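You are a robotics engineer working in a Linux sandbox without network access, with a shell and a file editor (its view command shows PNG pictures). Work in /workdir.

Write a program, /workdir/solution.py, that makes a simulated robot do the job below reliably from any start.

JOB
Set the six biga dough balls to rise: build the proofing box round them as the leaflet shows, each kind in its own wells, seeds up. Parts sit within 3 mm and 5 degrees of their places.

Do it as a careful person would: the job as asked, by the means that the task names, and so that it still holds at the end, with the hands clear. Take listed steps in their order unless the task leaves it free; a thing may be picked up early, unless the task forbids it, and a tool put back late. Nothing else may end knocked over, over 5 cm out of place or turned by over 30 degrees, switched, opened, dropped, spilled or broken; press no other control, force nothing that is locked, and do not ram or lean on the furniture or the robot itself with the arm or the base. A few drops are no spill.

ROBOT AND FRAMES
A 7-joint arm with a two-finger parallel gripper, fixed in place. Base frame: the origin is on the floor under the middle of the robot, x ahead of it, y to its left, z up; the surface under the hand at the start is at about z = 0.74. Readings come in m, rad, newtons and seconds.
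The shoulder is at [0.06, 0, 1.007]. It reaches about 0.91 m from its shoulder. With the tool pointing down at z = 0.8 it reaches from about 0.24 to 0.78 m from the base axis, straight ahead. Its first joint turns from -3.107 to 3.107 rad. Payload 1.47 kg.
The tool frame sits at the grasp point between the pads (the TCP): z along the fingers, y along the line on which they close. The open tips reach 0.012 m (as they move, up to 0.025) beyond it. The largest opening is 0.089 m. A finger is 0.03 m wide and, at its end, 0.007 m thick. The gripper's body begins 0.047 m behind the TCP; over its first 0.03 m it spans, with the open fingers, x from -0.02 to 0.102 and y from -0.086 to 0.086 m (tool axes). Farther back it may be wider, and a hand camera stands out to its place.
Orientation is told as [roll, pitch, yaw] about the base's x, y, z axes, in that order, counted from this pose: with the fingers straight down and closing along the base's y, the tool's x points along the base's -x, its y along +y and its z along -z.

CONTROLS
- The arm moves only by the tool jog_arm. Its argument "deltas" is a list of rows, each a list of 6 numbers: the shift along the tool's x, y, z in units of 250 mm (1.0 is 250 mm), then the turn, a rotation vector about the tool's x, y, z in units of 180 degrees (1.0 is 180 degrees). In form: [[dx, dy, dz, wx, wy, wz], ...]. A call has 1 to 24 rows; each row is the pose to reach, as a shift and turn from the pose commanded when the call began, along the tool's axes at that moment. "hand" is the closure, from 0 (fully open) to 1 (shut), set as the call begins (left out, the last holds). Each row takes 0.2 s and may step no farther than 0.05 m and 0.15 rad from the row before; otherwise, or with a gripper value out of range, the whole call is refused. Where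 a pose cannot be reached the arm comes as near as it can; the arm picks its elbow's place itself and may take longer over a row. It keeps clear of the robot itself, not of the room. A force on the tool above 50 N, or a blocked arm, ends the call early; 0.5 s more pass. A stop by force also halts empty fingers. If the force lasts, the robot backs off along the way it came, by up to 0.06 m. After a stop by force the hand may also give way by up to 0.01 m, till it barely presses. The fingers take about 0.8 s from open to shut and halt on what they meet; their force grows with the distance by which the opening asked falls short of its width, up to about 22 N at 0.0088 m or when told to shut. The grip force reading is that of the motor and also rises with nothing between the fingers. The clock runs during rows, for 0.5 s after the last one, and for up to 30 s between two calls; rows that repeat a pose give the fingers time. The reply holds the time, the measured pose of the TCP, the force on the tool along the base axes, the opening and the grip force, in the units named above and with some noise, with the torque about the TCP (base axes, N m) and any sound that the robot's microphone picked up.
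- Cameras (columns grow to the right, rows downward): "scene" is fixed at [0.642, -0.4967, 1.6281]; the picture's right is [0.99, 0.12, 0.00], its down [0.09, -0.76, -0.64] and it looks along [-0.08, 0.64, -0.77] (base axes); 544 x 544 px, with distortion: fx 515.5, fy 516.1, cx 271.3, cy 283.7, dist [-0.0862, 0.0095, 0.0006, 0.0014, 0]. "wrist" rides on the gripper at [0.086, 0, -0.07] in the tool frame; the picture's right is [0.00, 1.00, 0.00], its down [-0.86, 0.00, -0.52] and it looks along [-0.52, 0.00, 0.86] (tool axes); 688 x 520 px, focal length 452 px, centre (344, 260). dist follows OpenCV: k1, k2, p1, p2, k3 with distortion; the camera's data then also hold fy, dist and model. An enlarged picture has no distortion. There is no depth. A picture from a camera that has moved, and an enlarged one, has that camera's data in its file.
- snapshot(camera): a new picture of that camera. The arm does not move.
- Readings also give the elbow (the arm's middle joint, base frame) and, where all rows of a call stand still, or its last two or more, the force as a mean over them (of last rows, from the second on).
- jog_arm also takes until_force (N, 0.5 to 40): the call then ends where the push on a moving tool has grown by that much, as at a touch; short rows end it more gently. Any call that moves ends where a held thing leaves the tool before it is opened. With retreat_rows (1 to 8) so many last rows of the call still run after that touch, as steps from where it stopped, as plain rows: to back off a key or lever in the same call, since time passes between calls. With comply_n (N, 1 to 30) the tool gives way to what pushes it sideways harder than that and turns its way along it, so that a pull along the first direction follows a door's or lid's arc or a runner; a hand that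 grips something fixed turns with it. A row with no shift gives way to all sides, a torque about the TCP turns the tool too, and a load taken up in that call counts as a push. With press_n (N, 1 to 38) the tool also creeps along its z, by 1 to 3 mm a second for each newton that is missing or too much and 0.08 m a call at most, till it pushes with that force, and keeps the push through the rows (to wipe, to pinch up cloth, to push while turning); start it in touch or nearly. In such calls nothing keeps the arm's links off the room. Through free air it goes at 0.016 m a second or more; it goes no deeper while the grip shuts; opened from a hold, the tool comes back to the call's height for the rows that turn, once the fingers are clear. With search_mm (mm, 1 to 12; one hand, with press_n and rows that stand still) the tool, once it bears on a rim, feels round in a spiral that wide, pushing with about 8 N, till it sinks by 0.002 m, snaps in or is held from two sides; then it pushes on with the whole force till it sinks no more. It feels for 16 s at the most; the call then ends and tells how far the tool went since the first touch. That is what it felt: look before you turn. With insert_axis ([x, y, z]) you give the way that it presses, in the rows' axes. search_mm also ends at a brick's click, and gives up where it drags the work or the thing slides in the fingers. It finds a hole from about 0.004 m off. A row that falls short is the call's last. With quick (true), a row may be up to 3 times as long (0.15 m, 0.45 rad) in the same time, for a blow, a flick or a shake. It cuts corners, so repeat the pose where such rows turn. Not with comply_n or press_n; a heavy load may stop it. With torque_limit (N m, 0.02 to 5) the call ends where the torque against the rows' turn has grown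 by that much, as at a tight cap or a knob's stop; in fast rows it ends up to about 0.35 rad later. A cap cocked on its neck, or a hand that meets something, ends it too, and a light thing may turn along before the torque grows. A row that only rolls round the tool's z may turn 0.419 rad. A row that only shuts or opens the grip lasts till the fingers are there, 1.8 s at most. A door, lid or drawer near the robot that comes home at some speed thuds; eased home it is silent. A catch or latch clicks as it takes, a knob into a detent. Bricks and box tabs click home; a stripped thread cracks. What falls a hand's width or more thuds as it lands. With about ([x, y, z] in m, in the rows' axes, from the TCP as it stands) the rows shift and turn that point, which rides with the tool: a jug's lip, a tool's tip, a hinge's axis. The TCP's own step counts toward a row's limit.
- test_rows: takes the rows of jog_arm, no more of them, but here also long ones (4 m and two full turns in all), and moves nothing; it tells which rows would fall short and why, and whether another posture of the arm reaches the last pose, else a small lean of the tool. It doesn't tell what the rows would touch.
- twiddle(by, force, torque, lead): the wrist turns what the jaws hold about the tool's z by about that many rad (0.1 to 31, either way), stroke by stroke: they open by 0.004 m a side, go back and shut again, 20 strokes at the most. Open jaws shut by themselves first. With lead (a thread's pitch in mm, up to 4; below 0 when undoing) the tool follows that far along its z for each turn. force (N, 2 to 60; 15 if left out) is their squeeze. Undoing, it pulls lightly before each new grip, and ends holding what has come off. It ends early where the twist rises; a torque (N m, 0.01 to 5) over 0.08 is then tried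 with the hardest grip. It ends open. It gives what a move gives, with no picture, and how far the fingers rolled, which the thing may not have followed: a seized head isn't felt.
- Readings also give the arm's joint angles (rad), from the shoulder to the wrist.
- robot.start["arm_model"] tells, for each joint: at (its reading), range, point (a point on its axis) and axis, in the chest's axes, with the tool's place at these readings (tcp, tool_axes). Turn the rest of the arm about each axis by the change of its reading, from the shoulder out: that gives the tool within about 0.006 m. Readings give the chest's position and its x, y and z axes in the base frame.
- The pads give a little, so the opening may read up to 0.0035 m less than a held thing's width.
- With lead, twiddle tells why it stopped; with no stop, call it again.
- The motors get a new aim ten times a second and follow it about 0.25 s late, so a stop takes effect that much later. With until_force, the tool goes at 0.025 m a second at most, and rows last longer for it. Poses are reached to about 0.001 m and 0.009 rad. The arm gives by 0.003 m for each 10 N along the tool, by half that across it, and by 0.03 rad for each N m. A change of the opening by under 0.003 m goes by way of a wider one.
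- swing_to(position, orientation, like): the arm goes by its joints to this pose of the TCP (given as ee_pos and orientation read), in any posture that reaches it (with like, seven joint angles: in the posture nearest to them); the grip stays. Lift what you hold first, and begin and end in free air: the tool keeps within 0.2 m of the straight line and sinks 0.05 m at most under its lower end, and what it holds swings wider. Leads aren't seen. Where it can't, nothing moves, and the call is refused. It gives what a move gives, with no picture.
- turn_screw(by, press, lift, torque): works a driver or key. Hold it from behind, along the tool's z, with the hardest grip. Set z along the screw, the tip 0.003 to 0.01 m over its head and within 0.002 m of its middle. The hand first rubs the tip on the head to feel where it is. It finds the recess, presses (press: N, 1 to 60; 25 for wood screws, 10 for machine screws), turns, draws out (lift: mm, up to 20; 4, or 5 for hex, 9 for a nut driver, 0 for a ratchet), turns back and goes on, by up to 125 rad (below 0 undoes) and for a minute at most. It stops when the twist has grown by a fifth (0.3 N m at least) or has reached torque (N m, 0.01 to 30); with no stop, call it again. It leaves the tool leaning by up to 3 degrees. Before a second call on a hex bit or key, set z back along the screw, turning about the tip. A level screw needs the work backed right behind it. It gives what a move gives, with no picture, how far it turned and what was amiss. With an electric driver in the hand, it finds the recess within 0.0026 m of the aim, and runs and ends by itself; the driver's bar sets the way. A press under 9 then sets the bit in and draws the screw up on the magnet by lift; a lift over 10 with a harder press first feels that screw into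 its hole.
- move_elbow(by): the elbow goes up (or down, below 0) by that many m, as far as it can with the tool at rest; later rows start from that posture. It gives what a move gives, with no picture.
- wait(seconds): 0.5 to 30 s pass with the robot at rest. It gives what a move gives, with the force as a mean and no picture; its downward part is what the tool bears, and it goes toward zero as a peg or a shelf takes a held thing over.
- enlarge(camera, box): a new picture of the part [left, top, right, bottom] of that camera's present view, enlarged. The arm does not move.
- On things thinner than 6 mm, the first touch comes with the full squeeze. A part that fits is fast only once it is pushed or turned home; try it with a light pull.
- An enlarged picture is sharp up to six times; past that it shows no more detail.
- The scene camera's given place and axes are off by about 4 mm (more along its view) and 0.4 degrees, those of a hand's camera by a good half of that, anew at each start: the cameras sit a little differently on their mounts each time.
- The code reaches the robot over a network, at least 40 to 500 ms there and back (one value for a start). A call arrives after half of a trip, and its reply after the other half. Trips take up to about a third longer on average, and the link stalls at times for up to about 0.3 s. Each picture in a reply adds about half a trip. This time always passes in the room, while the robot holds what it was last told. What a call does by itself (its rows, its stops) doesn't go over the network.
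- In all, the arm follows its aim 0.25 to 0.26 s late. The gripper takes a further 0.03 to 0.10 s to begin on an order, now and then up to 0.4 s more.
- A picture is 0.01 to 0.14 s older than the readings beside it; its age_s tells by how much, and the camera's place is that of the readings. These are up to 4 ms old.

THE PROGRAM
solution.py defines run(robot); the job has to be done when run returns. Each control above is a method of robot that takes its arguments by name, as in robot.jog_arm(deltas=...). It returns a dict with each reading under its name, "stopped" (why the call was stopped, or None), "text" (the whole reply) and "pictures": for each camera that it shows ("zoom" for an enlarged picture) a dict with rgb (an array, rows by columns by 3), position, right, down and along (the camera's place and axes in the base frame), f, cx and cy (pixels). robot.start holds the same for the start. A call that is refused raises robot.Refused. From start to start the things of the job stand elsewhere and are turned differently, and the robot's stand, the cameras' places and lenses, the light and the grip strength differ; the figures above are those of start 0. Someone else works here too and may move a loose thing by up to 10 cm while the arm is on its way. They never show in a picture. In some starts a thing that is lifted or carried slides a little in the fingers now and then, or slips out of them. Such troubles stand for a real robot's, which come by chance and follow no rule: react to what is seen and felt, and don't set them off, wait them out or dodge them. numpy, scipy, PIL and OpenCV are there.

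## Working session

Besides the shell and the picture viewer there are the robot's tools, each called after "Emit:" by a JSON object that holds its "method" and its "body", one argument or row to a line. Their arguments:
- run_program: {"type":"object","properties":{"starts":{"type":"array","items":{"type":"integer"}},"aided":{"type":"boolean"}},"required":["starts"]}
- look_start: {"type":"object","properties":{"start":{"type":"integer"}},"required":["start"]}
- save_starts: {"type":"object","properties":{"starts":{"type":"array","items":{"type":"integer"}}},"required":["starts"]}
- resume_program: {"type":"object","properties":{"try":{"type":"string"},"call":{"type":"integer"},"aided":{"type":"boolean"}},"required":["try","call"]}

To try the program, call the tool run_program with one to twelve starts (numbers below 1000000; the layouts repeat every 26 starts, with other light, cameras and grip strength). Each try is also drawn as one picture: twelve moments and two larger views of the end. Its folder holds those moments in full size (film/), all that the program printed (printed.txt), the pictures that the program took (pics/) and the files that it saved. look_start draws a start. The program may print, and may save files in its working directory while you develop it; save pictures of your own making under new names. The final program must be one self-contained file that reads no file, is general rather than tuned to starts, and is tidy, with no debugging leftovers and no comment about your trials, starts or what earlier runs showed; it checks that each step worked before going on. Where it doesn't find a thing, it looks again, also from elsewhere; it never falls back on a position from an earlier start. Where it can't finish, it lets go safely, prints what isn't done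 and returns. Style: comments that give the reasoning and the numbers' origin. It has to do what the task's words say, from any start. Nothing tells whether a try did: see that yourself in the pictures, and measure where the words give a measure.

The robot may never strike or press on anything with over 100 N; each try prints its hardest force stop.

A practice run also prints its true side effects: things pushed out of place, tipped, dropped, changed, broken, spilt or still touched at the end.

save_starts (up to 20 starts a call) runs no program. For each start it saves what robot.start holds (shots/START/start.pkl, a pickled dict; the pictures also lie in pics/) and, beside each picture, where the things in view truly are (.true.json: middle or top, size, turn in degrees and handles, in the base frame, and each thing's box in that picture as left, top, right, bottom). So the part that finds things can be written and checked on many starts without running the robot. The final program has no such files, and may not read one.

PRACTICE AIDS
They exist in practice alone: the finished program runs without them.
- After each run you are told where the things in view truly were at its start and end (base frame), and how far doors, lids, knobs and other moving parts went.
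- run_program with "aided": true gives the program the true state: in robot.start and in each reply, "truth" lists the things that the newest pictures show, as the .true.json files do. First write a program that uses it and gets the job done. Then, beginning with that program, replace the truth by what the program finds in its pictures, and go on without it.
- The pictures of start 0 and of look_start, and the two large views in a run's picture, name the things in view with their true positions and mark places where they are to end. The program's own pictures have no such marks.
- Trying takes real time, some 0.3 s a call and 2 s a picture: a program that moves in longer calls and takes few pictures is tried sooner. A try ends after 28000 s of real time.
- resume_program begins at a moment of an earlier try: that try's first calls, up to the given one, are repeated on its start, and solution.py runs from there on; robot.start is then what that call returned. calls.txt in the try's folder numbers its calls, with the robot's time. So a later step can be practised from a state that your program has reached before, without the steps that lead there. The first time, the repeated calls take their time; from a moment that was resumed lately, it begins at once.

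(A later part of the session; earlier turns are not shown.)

```bash
cd /workdir && wc -l dev/src/* && cat dev/src/10_geom.py dev/src/20_arm.py
```

```text
   87 dev/src/10_geom.py
  184 dev/src/20_arm.py
  127 dev/src/30_shapes.py
   82 dev/src/40_parts.py
  215 dev/src/50_vision.py
   54 dev/src/55_match.py
  128 dev/src/60_kinds.py
  134 dev/src/65_find.py
  148 dev/src/70_cell.py
  142 dev/src/75_watch.py
  248 dev/src/80_skills.py
   86 dev/src/90_job.py
 1635 total
import itertools
from collections import namedtuple

import cv2
import numpy as np
from scipy.spatial import ConvexHull, KDTree
from scipy.spatial.transform import Rotation

MM = 1e-3
DEG = np.pi / 180
UP = np.array([0.0, 0.0, 1.0])
TABLE = 0.74                              # height of the table, from the robot's data sheet
FINGERS_DOWN = np.diag([-1.0, 1.0, -1.0])  # the tool's axes at orientation [0, 0, 0]


class Trouble(Exception):
    """A step did not work; the message says what was seen or felt."""


# --------------------------------------------------------------------------------------
# Poses are 4 x 4 matrices
# --------------------------------------------------------------------------------------

def turn(vector):
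    return cv2.Rodrigues(np.asarray(vector, float))[0]


def turn_vector(matrix):
    return Rotation.from_matrix(matrix[:3, :3]).as_rotvec()


def pose(position=(0, 0, 0), axes=np.eye(3)):
    result = np.eye(4)
    result[:3, :3], result[:3, 3] = axes, position
    return result


def level(x, y, z, yaw=0.0):
    return pose((x, y, z), turn(UP * yaw))


def inverse(p):
    return pose(-p[:3, :3].T @ p[:3, 3], p[:3, :3].T)


def apply(p, points):
    return np.asarray(points) @ p[:3, :3].T + p[:3, 3]


def shifted(p, by):
    return pose(p[:3, 3] + by, p[:3, :3])


def raised(p, by):
    return shifted(p, UP * by)


def at_height(p, z):
    return raised(p, z - p[2, 3])


def wrap(angle, period=2 * np.pi):
    return (angle + period / 2) % period - period / 2


def yaw_of(p):
    """Heading of a pose, taken from its y axis, which stays level when a tool is pitched."""
    return np.arctan2(-p[0, 1], p[1, 1])


def tilt_of(p):
    return np.arccos(np.clip(p[2, 2], -1, 1))


def distance(a, b):
    return np.linalg.norm(a[:3, 3] - b[:3, 3])


def tool_axes(yaw, pitch=0.0):
    """Fingers down, camera looking towards yaw. Pitch raises the camera over the fingers."""
    return turn(UP * yaw) @ turn((0, pitch, 0)) @ FINGERS_DOWN


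def unit(v):
    return v / np.maximum(np.linalg.norm(v, axis=-1, keepdims=True), 1e-12)


# --------------------------------------------------------------------------------------
# The arm
# --------------------------------------------------------------------------------------

FULL_GAP = 0.0888
SHIFT_STEP, TURN_STEP = 1 * MM, 0.009     # how finely the arm can be moved (data sheet)


def whole_steps(values, step):
    """Rounds to whole steps, a little towards zero so that noise causes no hunting."""
    return np.sign(values) * np.floor(np.abs(values) / step + 0.42) * step


def tip_depth(gap):
    """How far the finger tips stand beyond the TCP. The fingers swing on links, so the
    depth follows a circle through 12 mm (open) and 25 mm (nearly shut)."""
    return 0.0253 - 0.053 + np.sqrt(0.053 ** 2 - (gap / 2 - 0.0093) ** 2)


def tool_pose(reading):
    angles = Rotation.from_euler("xyz", reading["orientation"])
    return pose(reading["ee_pos"], angles.as_matrix() @ FINGERS_DOWN)


class Arm:
    """Moves the tool to poses given in the base frame."""

    def __init__(self, robot):
        self.robot = robot
        self.reading = robot.start
        self.aim = self.tool               # the pose last commanded; jog rows count from it
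        self.asked_gap = self.gap
        model = robot.start["arm_model"]
        chest = pose(robot.start["chest position"], np.transpose(robot.start["chest axes"]))
        self.rest = np.array(model["at"])
        self.rest_tool = pose(apply(chest, model["tcp"]), self.tool[:3, :3])
        self.pivots = apply(chest, model["point"])
        self.axes = unit(np.array(model["axis"]) @ chest[:3, :3].T)
        self.limits = np.array(model["range"])

    @property
    def tool(self):
        return tool_pose(self.reading)

    @property
    def gap(self):
        return self.reading["finger_gap"]

    @property
    def joints(self):
        return np.array(self.reading["joint angles"])

    def bearing(self, point):
        """Direction and distance of a point from the shoulder, seen from above."""
        d = np.asarray(point)[:2] - self.pivots[0, :2]
        return np.arctan2(d[1], d[0]), np.hypot(*d)

    def forward(self, joints):
        """The tool's pose and the 6 x 7 Jacobian at these joint angles."""
        link, axes, pivots = np.eye(4), np.empty((7, 3)), np.empty((7, 3))
        for k, change in enumerate(joints - self.rest):
            axes[k], pivots[k] = link[:3, :3] @ self.axes[k], apply(link, self.pivots[k])
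            r = turn(self.axes[k] * change)
            link = link @ pose(self.pivots[k] - r @ self.pivots[k], r)
        tool = link @ self.rest_tool
        return tool, np.vstack([np.cross(axes, tool[:3, 3] - pivots).T, axes.T])

    def posture(self, goal, spare=0.1):
        """Joint angles for a pose with the elbow straight up, or None.

        The joints must have spare (rad) to their ends, to the stretched arm (joint 4 at 0.4)
        and to the straight wrist (joint 6 at 0), so that small corrections remain possible."""
        heading, _ = self.bearing(goal[:3, 3] - 0.25 * goal[:3, 2])
        q = np.array([heading, 0.4, 0, 1.6, 0, 1.2, wrap(heading - yaw_of(goal) - np.pi)])
        free = [0, 1, 3, 4, 5, 6]
        for _ in range(20):
            tool, jacobian = self.forward(q)
            error = np.r_[goal[:3, 3] - tool[:3, 3], turn_vector(goal @ inverse(tool))]
            if np.abs(error).max() < 3e-4:
                q[6] = wrap(q[6])
                low = np.maximum(self.limits[:, 0], (-9, -9, -9, 0.4, -9, 0, -9))
                margins = np.r_[q - low, self.limits[:, 1] - q] / np.tile([1, 1, 1, 2, 1, 1.5, 1], 2)
                return q if margins.min() > spare else None
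            j = jacobian[:, free]
            step = np.linalg.solve(j.T @ j + 1e-5 * np.eye(6), j.T @ error)
            q[free] += step * min(1, 0.5 / np.abs(step).max())
        return None

    def within_reach(self, goal):
        """The pose, leaning outward by as much as the arm needs to get there."""
        heading, _ = self.bearing(goal[:3, 3])
        for lean in np.arange(0, 25, 3) * DEG:
            leaning = pose(goal[:3, 3], turn(turn(UP * heading) @ (0, -lean, 0)) @ goal[:3, :3])
            if self.posture(leaning, 0.2) is not None:
                return leaning
        return goal

    def jog(self, poses, **options):
        """Runs through the poses; returns why the robot stopped early, or None."""
        for first in range(0, len(poses), 20):
            part = poses[first:first + 20]
            local = [inverse(self.aim) @ p for p in part]
            rows = [np.r_[p[:3, 3] / 0.25, turn_vector(p) / np.pi].tolist() for p in local]
            self.reading = self.robot.jog_arm(deltas=rows, **options)
            start, self.aim = self.aim, part[-1]
            miss = inverse(self.aim) @ self.tool
            astray = np.linalg.norm(miss[:3, 3]) > 6 * MM or np.linalg.norm(turn_vector(miss)) > 0.05
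            if self.reading["stopped"] or astray:
                # After a touch the robot aims at how far it got along its way; after any
                # other stop, at where it stands.
                way = unit(self.aim[:3, 3] - start[:3, 3])
                got = shifted(start, way * (way @ (self.tool - start)[:3, 3]))
                self.aim = got if "row's line" in self.reading["text"] else self.tool
                return self.reading["stopped"] or "the arm fell short"
        return None

    @staticmethod
    def line(start, goal, step=0.04, spin=None):
        """Poses along the straight way to the goal, eased at both ends.

        spin is the turn about the vertical, where the short way round is not wanted."""
        spin = wrap(yaw_of(goal) - yaw_of(start)) if spin is None else spin
        lean = turn_vector(turn(-UP * spin) @ goal[:3, :3] @ start[:3, :3].T)
        rows = max(distance(start, goal) / step, (abs(spin) + np.linalg.norm(lean)) / 0.14)
        speeds = np.ones(max(int(np.ceil(rows)), 1))
        if len(speeds) > 2:
            speeds = np.r_[0.5, speeds[1:], 0.5]
        return [pose(start[:3, 3] + s * (goal[:3, 3] - start[:3, 3]),
                     turn(UP * spin * s) @ turn(lean * s) @ start[:3, :3])
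                for s in np.cumsum(speeds) / speeds.sum()]

    def move(self, *corners, step=0.04, spin=None):
        """Straight moves through free air. Each corner's row is repeated, so that the arm
        comes to rest there and does not cut it."""
        stop = self.jog([p for start, goal in zip((self.aim, *corners), corners)
                         for p in self.line(start, goal, step, spin) + [goal]])
        if stop:
            raise Trouble(f"a move ended early ({stop})")

    def settle(self, goal, point=(0, 0, 0)):
        """Brings a point that rides with the tool, and the tool's axes, as near to goal as the
        drives allow. They move in whole steps, so the aim is changed by whole steps too."""
        for _ in range(3):
            spin = whole_steps(turn_vector(goal @ inverse(self.tool)), TURN_STEP)
            turned = pose(self.tool[:3, 3], turn(spin) @ self.tool[:3, :3])
            shift = whole_steps(apply(goal, point) - apply(turned, point), SHIFT_STEP)
            note("settle", (apply(goal, point) - apply(self.tool, point)) / MM, turn_vector(goal @ inverse(self.tool)) / MM)
            if not (spin.any() or shift[:2].any() or abs(shift[2]) > SHIFT_STEP):
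                break
            self.move(pose(self.aim[:3, 3] + shift, turn(spin) @ self.aim[:3, :3]))

    def feel(self):
        """The mean force and torque on the tool at rest."""
        self.jog([self.aim] * 3)
        return np.r_[self.reading["force"], self.reading["moment"]]

    def spin_to(self, goal):
        """The turn about the vertical that keeps the last joint inside its range."""
        q = self.posture(goal)
        if q is None:
            raise Trouble("a pose is out of reach")
        short = wrap(yaw_of(goal) - yaw_of(self.aim))
        swept = self.bearing(goal[:3, 3])[0] - self.bearing(self.aim[:3, 3])[0]
        wanted = swept - (q[6] - self.joints[6])
        return wanted + wrap(short - wanted)

    def swing(self, goal):
        """A move by the joints, which also brings the elbow back up."""
        q = self.posture(goal)
        if q is None:
            raise Trouble("a pose is out of reach")
        angles = Rotation.from_matrix(goal[:3, :3] @ FINGERS_DOWN).as_euler("xyz")
        self.reading = self.robot.swing_to(position=goal[:3, 3].tolist(),
                                           orientation=angles.tolist(), like=q.tolist())
        self.aim = goal
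        if self.reading["stopped"] or distance(self.tool, goal) > 4 * MM:
            self.aim = self.tool
            raise Trouble(f"a swing ended early ({self.reading['stopped']})")

    def set_gap(self, gap):
        self.asked_gap = max(gap, 0)
        self.jog([self.aim], hand=float(np.clip(1 - gap / FULL_GAP, 0, 1)))
```

```bash
cd /workdir && cat dev/src/30_shapes.py dev/src/40_parts.py
```

```text
# --------------------------------------------------------------------------------------
# Shapes
# --------------------------------------------------------------------------------------

def along(a, b, spacing):
    """Evenly spaced points between a and b, half a space in from the ends."""
    count = max(int(round(np.linalg.norm(b - a) / spacing)), 1)
    return a + ((np.arange(count) + 0.5) / count)[:, None] * (b - a)


class Solid:
    """A convex body, with points along its edges from which its outline is chosen."""

    def __init__(self, corners):
        self.corners = np.asarray(corners, float)
        hull = ConvexHull(self.corners)
        self.faces = self.corners[hull.simplices]
        self.planes = np.unique(hull.equations.round(7), axis=0)
        self.middle = self.corners.mean(0)
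        self.radius = np.linalg.norm(self.corners - self.middle, axis=1).max()
        rows = []
        for face, neighbours in enumerate(hull.neighbors):
            for k, other in enumerate(neighbours):
                n1, n2 = hull.equations[[face, other], :3]
                if other > face and n1 @ n2 < 0.99999:
                    a, b = np.delete(self.faces[face], k, axis=0)
                    rows += [(p, unit(b - a), n1, n2) for p in along(a, b, 1.5 * MM)]
        self.edges = np.array(rows)

    def outline(self, eye):
        """Rows of (point, tangent, outward direction) on the outline seen from eye."""
        point, tangent, n1, n2 = self.edges.transpose(1, 0, 2)
        sight = eye - point
        rim = (np.sum(n1 * sight, 1) > 0) != (np.sum(n2 * sight, 1) > 0)
        return np.stack([point, tangent, n1 + n2], 1)[rim]

    def entry(self, eye, points):
        """Where the rays from eye to the points enter: 1 at the point, inf for a miss."""
        rays, result = points - eye, np.full(len(points), np.inf)
        near = np.linalg.norm(np.cross(unit(rays), self.middle - eye), axis=1) < self.radius
        height = self.planes[:, :3] @ eye + self.planes[:, 3]
        rate = rays[near] @ self.planes[:, :3].T
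        t = -height / np.where(np.abs(rate) < 1e-12, 1e-12, rate)
        enter = np.where(rate <= -1e-12, t, 0).max(1)
        leave = np.where(rate > -1e-12, t, np.inf).min(1)
        result[near] = np.where(enter < leave, enter, np.inf)
        return result

    def surface(self, spacing):
        """Points all over the surface."""
        points = []
        for a, b, c in self.faces:
            n = int(max(np.linalg.norm([b - a, c - a, c - b], axis=1)) / spacing) + 1
            i, j = np.triu_indices(n + 1)
            points.append(a + np.outer(i / n, b - a) + np.outer(1 - j / n, c - a))
        points = np.vstack(points)
        return points[np.unique((points / spacing).round(), axis=0, return_index=True)[1]]


def block(x, y, z, bevel=0.0):
    """A box from three (low, high) pairs in mm."""
    corners = np.array(list(itertools.product(x, y, z)), float)
    inward = bevel * np.sign(corners.mean(0) - corners)
    return Solid(np.vstack([corners + inward * (1 - axis) for axis in np.eye(3)]) * MM)


def lathe(profile, sides=32, x=0.0, y=0.0):
    """A round body from (radius, height) pairs in mm."""
    return Solid(np.array([(*p, z) for r, z in profile for p in circle(r, x, y, sides)]) * MM)


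def marked(corners, z, sign=1, closed=True):
    """Edge points of a level polygon (mm). With sign 1 the polygon's left side, its inside
    when it runs anticlockwise, is the brighter one."""
    corners = np.array([(x, y, z) for x, y in corners]) * MM
    ends = np.roll(corners, -1, 0) if closed else corners[1:]
    return np.array([(p, unit(b - a), sign * np.cross(unit(b - a), UP))
                     for a, b in zip(corners, ends) for p in along(a, b, 1.5 * MM)])


def rectangle(x, y):
    (x0, x1), (y0, y1) = sorted(x), sorted(y)
    return [(x0, y0), (x1, y0), (x1, y1), (x0, y1)]


def circle(radius, x=0.0, y=0.0, sides=48):
    angles = np.arange(sides) * 2 * np.pi / sides
    return np.c_[x + radius * np.cos(angles), y + radius * np.sin(angles)]


class Shape:
    """What a part looks like and how much room it takes.

    solids give its outline; marks are further edges on it; colour is the mix of R, G and B
    that is higher on the part than beside it (None: any change of colour is an edge)."""

    def __init__(self, solids, colour, marks=(), outlined=True, bulk=(), rough=0.2, spacing=3):
        self.solids, self.outlined, self.rough = solids, outlined, rough * MM
        self.colour = None if colour is None else np.array(colour, np.float32)
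        self.marks = np.vstack(marks) if len(marks) else np.zeros((0, 3, 3))
        self.cloud = np.vstack([s.surface(spacing * MM) for s in [*solids, *bulk]])
        self.box = np.array([self.cloud.min(0), self.cloud.max(0)])
        self.corners = np.array(list(itertools.product(*self.box.T)))
        self.middle, self.radius = self.box.mean(0), np.linalg.norm(self.box[1] - self.box[0]) / 2

    def entry(self, eye, points):
        if not (unit(points - eye) @ (self.middle - eye) + 1e-9).clip(0).max(initial=0) ** 2 \
                > np.sum(np.square(self.middle - eye)) - self.radius ** 2:
            return np.full(len(points), np.inf)         # all rays pass far from the part
        return np.min([s.entry(eye, points) for s in self.solids], axis=0)

    def edges(self, eye):
        """The edges that can be seen from eye (given in the part's own frame)."""
        rows = self.marks
        if self.outlined:
            outline = np.vstack([s.outline(eye) for s in self.solids])
            point, tangent, outward = outline.transpose(1, 0, 2)
            side = unit(np.cross(tangent, point - eye))
            side *= np.sign(np.sum(side * outward, 1))[:, None]
            # An outline counts only where the part does not go on beside it.
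            alone = np.isinf(np.minimum(self.entry(eye, point + 0.3 * MM * side),
                                        self.entry(eye, point + 1.5 * MM * side)))
            rows = np.vstack([rows, np.stack([point, tangent, side], 1)[alone]])
        reach = np.linalg.norm(rows[:, 0] - eye, axis=1)
        return rows[(1 - self.entry(eye, rows[:, 0])) * reach < 1.0 * MM]


# Sizes in mm, measured on the parts with the hand's camera. Each part's origin is the
# middle of its underside, with x along its length.
CORNERS = ((1, 1), (-1, 1), (-1, -1), (1, -1))
PLATE_TOP, POST_TOP = 20.0, 118.0


def mirrored(x, y):
    """A rectangle of the first quadrant, repeated in all four."""
    return [(sx * np.array(x), sy * np.array(y)) for sx, sy in CORNERS]


def make_base():
    """Plate and posts. Each post has two slots between thin lips."""
    tops = (mirrored((109.5, 123), (79.5, 93))
            + mirrored((102.5, 109.5), (79.5, 82.3)) + mirrored((102.5, 109.5), (88.7, 93))
            + mirrored((109.5, 112.3), (72.5, 79.5)) + mirrored((118.7, 123), (72.5, 79.5)))
    solids = [block((-123, 123), (-93, 93), (0, PLATE_TOP), 1.3)]
    solids += [block(x, y, (PLATE_TOP, POST_TOP)) for x, y in tops]
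    rim = [(102.5, 93), (102.5, 88.7), (109.5, 88.7), (109.5, 82.3), (102.5, 82.3),
           (102.5, 79.5), (109.5, 79.5), (109.5, 72.5), (112.3, 72.5), (112.3, 79.5),
           (118.7, 79.5), (118.7, 72.5), (123, 72.5), (123, 93)]
    marks = [marked(np.array(rim) * (sx, sy), POST_TOP, sx * sy) for sx, sy in CORNERS]
    seat = [(84.5, 38.5), (101, 38.5), (101, 61.5), (84.5, 61.5), (84.5, 57.7), (97, 57.7),
            (97, 42.3), (84.5, 42.3)]
    corner = [(61, 12), (65, 12), (65, 32), (45, 32), (45, 28), (61, 28)]
    for (rim, top), (sx, sy) in itertools.product(((seat, 29.7), (corner, 25.7)), CORNERS):
        marks.append(marked(np.array(rim) * (sx, sy), top, sx * sy))
    marks.append(marked(rectangle((-123.2, 123.2), (-93.2, 93.2)), PLATE_TOP - 1.3))
    return Shape(solids, (0.5, 0, 0.5), marks, outlined=False)


def make_pan():
    """A floor, a thin wall, and a ring round each well. The metal mirrors the room, so only
    the flat tops of wall and rings, which are always bright, are used as edges."""
    solids = [block((-101, 101), (-71, 71), (0, 3))]
    for s in (1, -1):
        solids += [block((-100, 100), (s * 71, s * 73), (0, 23.7)),
                   block((s * 101, s * 103), (-70, 70), (0, 23.7))]
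    marks = []
    for out, sign in ((2.1, 1), (-0.1, -1)):
        for s in (1, -1):
            marks += [marked(s * np.array([(88, 71 + out), (-88, 71 + out)]), 23.7, sign, False),
                      marked(s * np.array([(101 + out, -58), (101 + out, 58)]), 23.7, sign, False)]
    for x, y in itertools.product((-WELL_X, 0, WELL_X), (-WELL_Y, WELL_Y)):
        solids.append(lathe([(28, 3), (28, 8.4)], 12, x, y))
        marks += [marked(circle(27.9, x, y), 8.4), marked(circle(25.9, x, y), 8.4, -1)]
    return Shape(solids, GREY, marks, outlined=False)


def make_pane(length):
    """The blue bars along the top and the sides; the glass between them can hardly be seen."""
    x, y = length / 2, (-2.5, 2.5)
    return Shape([block((-x, x), y, (86, 98)), block((-x, 13 - x), y, (0, 98)),
                  block((x - 13, x), y, (0, 98))], BLUE, bulk=[block((-x, x), (-1, 1), (0, 98))])


def make_lid():
    """The blue frame and the knob. A lip 9 mm deep under the frame drops into the box."""
    bars = [block((-123, 123), (s * 73, s * 93), (9, 13.7)) for s in (1, -1)]
    bars += [block((s * 103, s * 123), (-93, 93), (9, 13.7)) for s in (1, -1)]
    knob = lathe([(17.2, 13), (17.2, KNOB_TOP)])
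    return Shape(bars + [knob], BLUE, bulk=[block((-109, 109), (-79, 79), (0, 13))])


WELL_X, WELL_Y, WELL_FLOOR, KNOB_TOP = 64.2, 33.0, 3.0, 37.0
GREY, BLUE = (0.33, 0.33, 0.33), (-1, 0, 1)
BASE, PAN, LID = make_base(), make_pan(), make_lid()
LONG_PANE, SHORT_PANE = make_pane(217), make_pane(157)
TILE = Shape([block((-60, 60), (-27, 27), (0, 17), 0.9)], (1, -1, 0), rough=0.3)
RAIL = Shape([block((-96, 96), (-7, 7), (0, 20), 0.6)], (1, 0, -1))
BALL = Shape([lathe([(16.5, 0), (21.8, 4), (24.2, 9), (24.8, 14), (24, 20), (20.8, 27),
                     (15.3, 32.5), (8, 35.7), (1, 36.5)])], None, rough=0.6)
THERMOMETER = Shape([lathe([(2.5, 0), (2.5, 58)], 12), lathe([(21, 58), (21, 71)])], None,
                    [marked(circle(19), 71.5)])
THERMOMETER_HEAD = np.array([0, 0, 64.5]) * MM
BLOCK = Shape([block((-24, 24), (-24, 24), (0, 65))], (1, -1, 0))
RACK = Shape([block((-58, 58), (-76, 76), (0, 32))], (1, 0, -1), rough=1.5)
BOARD = Shape([block((-120, 120), (-77.5, 77.5), (0, 12))], (1, -1, 0))
LEAFLET = Shape([Solid(np.array([(x, y, z) for x in (-210, 210)
                                 for y, z in ((-40, 0), (94, 265), (152, 0))]) * MM)],
                (1, -1, 1), spacing=8)      # its origin lies 40 mm in from its front edge
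```

```bash
cd /workdir && cat dev/src/60_kinds.py dev/src/70_cell.py
```

```text
# --------------------------------------------------------------------------------------
# Kinds of things, and how each is held
# --------------------------------------------------------------------------------------

class Grip:
    """A way to hold a part: the tool's pose in the part's frame, and the width held.

    The pads' middle line runs through point, and the tips end that far beyond it (mm).
    A hand that leans outward reaches farther, so a light part may be taken with the pads
    askew by some degrees; it turns flat to them as it comes free."""

    def __init__(self, point, beyond, width, yaw, pitch=0, roll=0, askew=0, cost=0.0):
        axes = tool_axes(yaw * DEG, pitch * DEG) @ turn((roll * DEG, 0, 0))
        self.width, self.cost = width * MM, cost + bool(askew) + abs(askew) / 10
        depth = beyond * MM - tip_depth(self.width)
        self.tool = pose(np.array(point) * MM + depth * axes[:, 2], axes)
        pivot = pose((0, 0, -depth))
        self.taking = self.tool @ pivot @ pose(axes=turn((askew * DEG, 0, 0))) @ inverse(pivot)


def end_grips(offset, z, beyonds, width, askews=(0,)):
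    """Grips across a long part, so far from its middle that the camera sees one end."""
    return [Grip((-s * offset, 0, z), beyond, width, 90 - 90 * s, pitch, askew=askew,
                 cost=0.1 * (beyonds[0] - beyond) + abs(pitch) / 6)
            for s in (1, -1) for beyond in beyonds for pitch in (0, 18, -18) for askew in askews]


ASKEW = (0, 5, -5, 9, -9, 13, -13, 17, -17, 21, -21)

# Tints as ranges of log(red / green) and log(blue / green), both less the table's, and of
# how speckled the surface is. Measured on the parts, with a margin.
SPECK = 5.5 * MM            # the size of the dough's specks between the seeds
ANY = (-9, 9)
GREEN = ((-0.09, 0.08), (-0.1, 0.1), ANY)
PALE = ((0.09, 0.23), (0.11, 0.3), ANY)
STEELY = ((0.03, 0.23), (0.05, 0.33), ANY)      # steel also mirrors some of the table
WOODEN = ((0.24, 0.55), (-0.4, 0.03), ANY)
FLOURY = ((0.1, 0.5), (-0.3, 0.27), ANY)
BRICK_RED = ((0.57, 1), (-0.35, 0), ANY)
SKY_BLUE = ((-0.5, -0.08), (0.15, 0.55), ANY)
DOUGHY = ((0.1, 0.24), (0.02, 0.22), (-9, 0.04))
BLUE_SEEDS = ((0.09, 0.25), (0.11, 0.36), (0.07, 9))
BROWN_SEEDS = ((0.27, 0.65), (-0.18, 0.15), (0.07, 9))


class Kind:
    """count: how many there are. face: the height at which the tint shows from above (mm).
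    levels: the heights over the table at which it may stand (mm). turns: how many turns about its z leave it the same. entry: how deep it goes into its
    seat (mm). The slacks tell how far a picture may correct its pose at rest and in the hand,
    in mm and mrad."""

    def __init__(self, name, count, shape, tint, face, grips=(), turns=2, entry=0, levels=(0,),
                 rest_slack=(8, 8, 1, 2, 2, 80), hand_slack=(4, 0.7, 3, 8, 60, 8)):
        self.name, self.count, self.shape, self.grips = name, count, shape, grips
        self.tint, self.face, self.entry = tint, face * MM, entry * MM
        self.levels = TABLE + np.array(levels) * MM
        self.turns = [level(0, 0, 0, 2 * np.pi * k / turns) for k in range(turns)]
        self.rest_slack, self.hand_slack = np.array(rest_slack) * MM, np.array(hand_slack) * MM


class Thing:
    def __init__(self, kind):
        self.kind, self.where = kind, np.eye(4)
        self.lost = True                    # where is not to be trusted
        self.host = self.seat = None        # the thing that it has been set in, and its place there

    def rides_on(self, other):
        return self.host is not None and (self.host is other or self.host.rides_on(other))

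    @property
    def cloud(self):
        return apply(self.where, self.kind.shape.cloud)


def ball_kind(name, tint):
    grips = [Grip((0, 0, 16), 3, 48, yaw, pitch)
             for yaw in range(0, 360, 15) for pitch in (0, 12, 24, 36, 45, -12, -24)]
    return Kind(f"{name} dough ball", 2, BALL, tint, 26, grips, turns=24,
                rest_slack=(8, 8, 8, 0, 0, 0), hand_slack=(4, 1, 3, 0, 0, 0))


def thermometer_grips():
    """The head is held by its rim, leaning so that the camera sees the stem from the side.

    If it lies on its face, only the pads' lower corners reach down to the rim. Held by its
    faces it cannot go into the lid, but it can be fetched from far out."""
    grips = []
    for yaw in range(0, 360, 15):
        grips += [Grip((0, 0, 64.5), 7, 42, yaw, -lean)
                  for lean in (0, 15, 27, 36, 45, 60, 72, 90, 105, 120)]
        grips += [Grip((0, 0, 49.5), 11.5, 42, yaw, -lean, cost=1) for lean in (122, 128)]
        grips += [Grip((0, 0, 64.5), -5, 13, yaw, roll=roll, cost=1) for roll in (90, -90)]
    return grips


def pane_kind(name, shape, offset):
    return Kind(name, 2, shape, SKY_BLUE, 94, end_grips(offset, 92, [8], 5, ASKEW), entry=98, levels=(8,),
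                rest_slack=(8, 8, 1, 20, 4, 80))


K_BASE = Kind("proofing box base", 1, BASE, PALE, 20)
K_TILE = Kind("terracotta warming tile", 1, TILE, BRICK_RED, 14, end_grips(0, 11, [6, 3], 54), entry=6)
K_RAIL = Kind("wooden rail", 2, RAIL, WOODEN, 14, end_grips(24, 14, [6, 4, 2], 14, ASKEW), entry=10)
K_PAN = Kind("roll pan", 1, PAN, PALE, 20, [Grip((x, s * 72, 11), 0, 2, yaw, cost=abs(x) / 30)
                               for x in (0, -25, 25) for s in (1, -1) for yaw in (0, 180)],
             hand_slack=(4, 1.5, 3, 60, 40, 15))
FLOURED = ball_kind("floured", DOUGHY)
POPPY = ball_kind("poppy seed", BLUE_SEEDS)
FLAX = ball_kind("flax seed", BROWN_SEEDS)
K_LONG = pane_kind("long side pane", LONG_PANE, 36)
K_SHORT = pane_kind("short side pane", SHORT_PANE, 6)
K_LID = Kind("proofing box lid", 1, LID, SKY_BLUE, 13,
             [Grip((0, 0, 28), 8, 34.4, yaw, pitch, cost=0.3 * (yaw % 180 == 0) + abs(pitch) / 10)
              for yaw in range(0, 360, 90) for pitch in (0, 18, -18)],
             entry=9, hand_slack=(4, 1, 3, 20, 60, 60))
K_THERMOMETER = Kind("dial thermometer", 1, THERMOMETER, STEELY, 20, thermometer_grips(),
                     turns=24, entry=58, levels=(0, 55), rest_slack=(8, 8, 4, 150, 150, 150),
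                     hand_slack=(4, 1, 4, 40, 150, 40))
K_RACK = Kind("pane stand", 1, RACK, WOODEN, 28)
K_BLOCK = Kind("thermometer block", 1, BLOCK, WOODEN, 45, turns=4)
K_BOARD = Kind("floured board", 1, BOARD, FLOURY, 12)
K_LEAFLET = Kind("leaflet", 1, LEAFLET, PALE, 10, turns=1)

# The order in which things are looked for: those found first rule out look-alikes.
KINDS = (K_BASE, K_PAN, K_LID, K_TILE, K_LEAFLET, K_LONG, K_SHORT, K_RAIL, K_RACK,
         POPPY, FLAX, FLOURED, K_BOARD, K_BLOCK, K_THERMOMETER)


# --------------------------------------------------------------------------------------
# Getting about without touching anything
# --------------------------------------------------------------------------------------

CAMERA_AT = np.array([0.086, 0, -0.07])    # the hand's camera in the tool frame
CAMERA_LEAN = 31.1 * DEG                   # between its line of sight and the fingers
OVERHEAD = 15 * MM                         # room kept over the tallest part on the way


def looking_at(target, reach, yaw, pitch=CAMERA_LEAN):
    """The tool's pose that puts target in the middle of the picture."""
    axes = tool_axes(yaw, pitch)
    sight = axes @ np.array([-np.sin(CAMERA_LEAN), 0, np.cos(CAMERA_LEAN)])
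    return pose(np.asarray(target) - reach * sight - axes @ CAMERA_AT, axes)


def backed(tool, by):
    return shifted(tool, -by * tool[:3, 2])


def lean_of(tool):
    return np.arccos(np.clip(-tool[2, 2], -1, 1))


def box_corners(boxes):
    pick = np.array(list(itertools.product((0, 1), repeat=3)))
    return boxes[:, pick, (0, 1, 2)].reshape(-1, 3)


def box_distance(points, boxes):
    """The least distance between any point and any box."""
    outside = np.maximum(boxes[:, :1] - points, points - boxes[:, 1:])
    return np.sqrt(np.square(np.maximum(outside, 0)).sum(2).min(initial=1.0))


class Cell:
    """The arm, its camera, and what is known to stand on the table."""

    def __init__(self, robot):
        self.robot, self.arm, self.lens = robot, Arm(robot), Lens()
        self.things = [Thing(kind) for kind in KINDS for _ in range(kind.count)]
        self.held = self.in_hand = None     # the thing held, and its pose in the tool frame
        self.table = None                   # points at which the table has been seen bare

    def picture(self):
        view = View({**self.arm.reading, **self.robot.snapshot(camera="wrist")}, "wrist", self.lens)
        if self.held:
            view.load = [(self.held.kind.shape, view.tool @ self.in_hand)]
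        return view

    def others(self, thing):
        return [t for t in self.things if t is not thing and t is not self.held]

    def obstacles(self, besides=None, near=None):
        cloud = np.vstack([np.zeros((0, 3))] + [t.cloud for t in self.others(besides)])
        return cloud if near is None else cloud[np.hypot(*(cloud - near[:3, 3]).T[:2]) < 0.35]

    def room(self, tool, gap, cloud, laden=False):
        """How far the hand, and what it holds if laden, is from the table and the cloud."""
        boxes = hand_boxes(gap)
        corners = apply(tool, box_corners(boxes))
        near = ((cloud > corners.min(0) - 0.03) & (cloud < corners.max(0) + 0.03)).all(1)
        least = min(corners[:, 2].min() - TABLE,
                    box_distance(apply(inverse(tool), cloud[near]), boxes))
        if laden and self.held:
            local = apply(inverse(tool @ self.in_hand), cloud)
            least = min(least, box_distance(local, self.held.kind.shape.box[None]))
        return least

    def ceiling(self):
        """The height above which there is nothing but the leaflet."""
        tops = [(t.kind.shape.corners @ t.where[2, :3]).max() + t.where[2, 3] for t in self.things
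                if t.kind is not K_LEAFLET and t is not self.held]
        return max(tops + [TABLE + POST_TOP * MM]) + OVERHEAD

    def aloft(self, tool, gap, laden):
        """The pose from which the hand can travel: over a load, or back along the fingers."""
        corners = box_corners(hand_boxes(gap))
        if laden and self.held:
            corners = np.vstack([corners, apply(self.in_hand, self.held.kind.shape.corners)])
        short = max(self.ceiling() - apply(tool, corners)[:, 2].min(), 0)
        aside = np.zeros(2) if laden and self.held else tool[:2, 2] / tool[2, 2]
        way = np.r_[aside / max(np.linalg.norm(aside) / 0.7, 1), 1]
        return self.arm.within_reach(shifted(tool, short * way)) if short else tool

    def goes_straight(self, start, goal):
        """Large parts are carried level and in a line; the joints' own way is surer otherwise."""
        return self.held is not None and max(lean_of(start), lean_of(goal)) < 10 * DEG

    def leg(self, start, goal):
        """Poses on the way from start to goal."""
        first, last = self.arm.posture(start), self.arm.posture(goal)
        if last is None:
            return None
        first = self.arm.joints if first is None else first
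        shares = np.linspace(0, 1, int(np.abs(last - first).max() / 0.15) + 6)[1:-1]
        poses = [self.arm.forward(first + s * (last - first))[0] for s in shares]
        if self.goes_straight(start, goal):
            for s, p in zip(shares, poses):
                p[:3, 3] = start[:3, 3] + s * (goal[:3, 3] - start[:3, 3])
        return poses

    def rise(self):
        up = self.aloft(self.arm.aim, self.arm.gap, True)
        if distance(up, self.arm.aim) > 2 * MM:
            self.arm.move(up, step=0.025)

    def travel(self, goal):
        """Goes to a pose aloft: directly, or by a point higher up and nearer to the robot."""
        self.rise()
        start, cloud = self.arm.aim, self.obstacles()
        (a, _), (b, _) = self.arm.bearing(start[:3, 3]), self.arm.bearing(goal[:3, 3])
        routes = [[goal]] + [[raised(start, up), raised(goal, up), goal] for up in (0.03, 0.07)]
        for radius, up, p in itertools.product((0.45, 0.36), (0.04, 0.12), (goal, start)):
            z = max(start[2, 3], goal[2, 3]) + up
            via = pose(self.arm.pivots[0] * (1, 1, 0) + turn(UP * (a + b) / 2) @ (radius, 0, z),
                       tool_axes(yaw_of(p)))
            routes.append([via, goal])
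        for route in routes:
            legs = [self.leg(*ends) for ends in zip([start] + route, route)]
            if all(leg is not None and all(self.room(p, self.arm.gap, cloud, True) > 10 * MM
                                           for p in leg) for leg in legs):
                for p in route:
                    if self.goes_straight(self.arm.aim, p):
                        self.arm.move(p, spin=self.arm.spin_to(p))
                    else:
                        self.arm.swing(p)
                return
        raise Trouble("no free way for the hand")

    def look_at(self, target, reach, heading=None, pitch=CAMERA_LEAN):
        """Takes a picture of target, as nearly from the wanted side and slant as there is room."""
        arm, cloud = self.arm, self.obstacles()
        self.rise()
        if not self.held and arm.asked_gap < FULL_GAP - 3 * MM:
            arm.set_gap(FULL_GAP)
        heading = yaw_of(arm.aim) if heading is None else heading
        changes = sorted(itertools.product(np.arange(-8, 8) * np.pi / 8, np.arange(-3, 2) * 0.25),
                         key=lambda c: abs(c[0]) + 3 * abs(c[1]))
        for turned, tipped in changes:
            tool = looking_at(target, reach, heading + turned, pitch + tipped)
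            tool = raised(tool, self.aloft(tool, arm.gap, True)[2, 3] - tool[2, 3])
            if arm.posture(tool) is not None and self.room(tool, arm.gap, cloud, True) > 25 * MM:
                self.travel(tool)
                return self.picture()
        raise Trouble("no place to look from")
```

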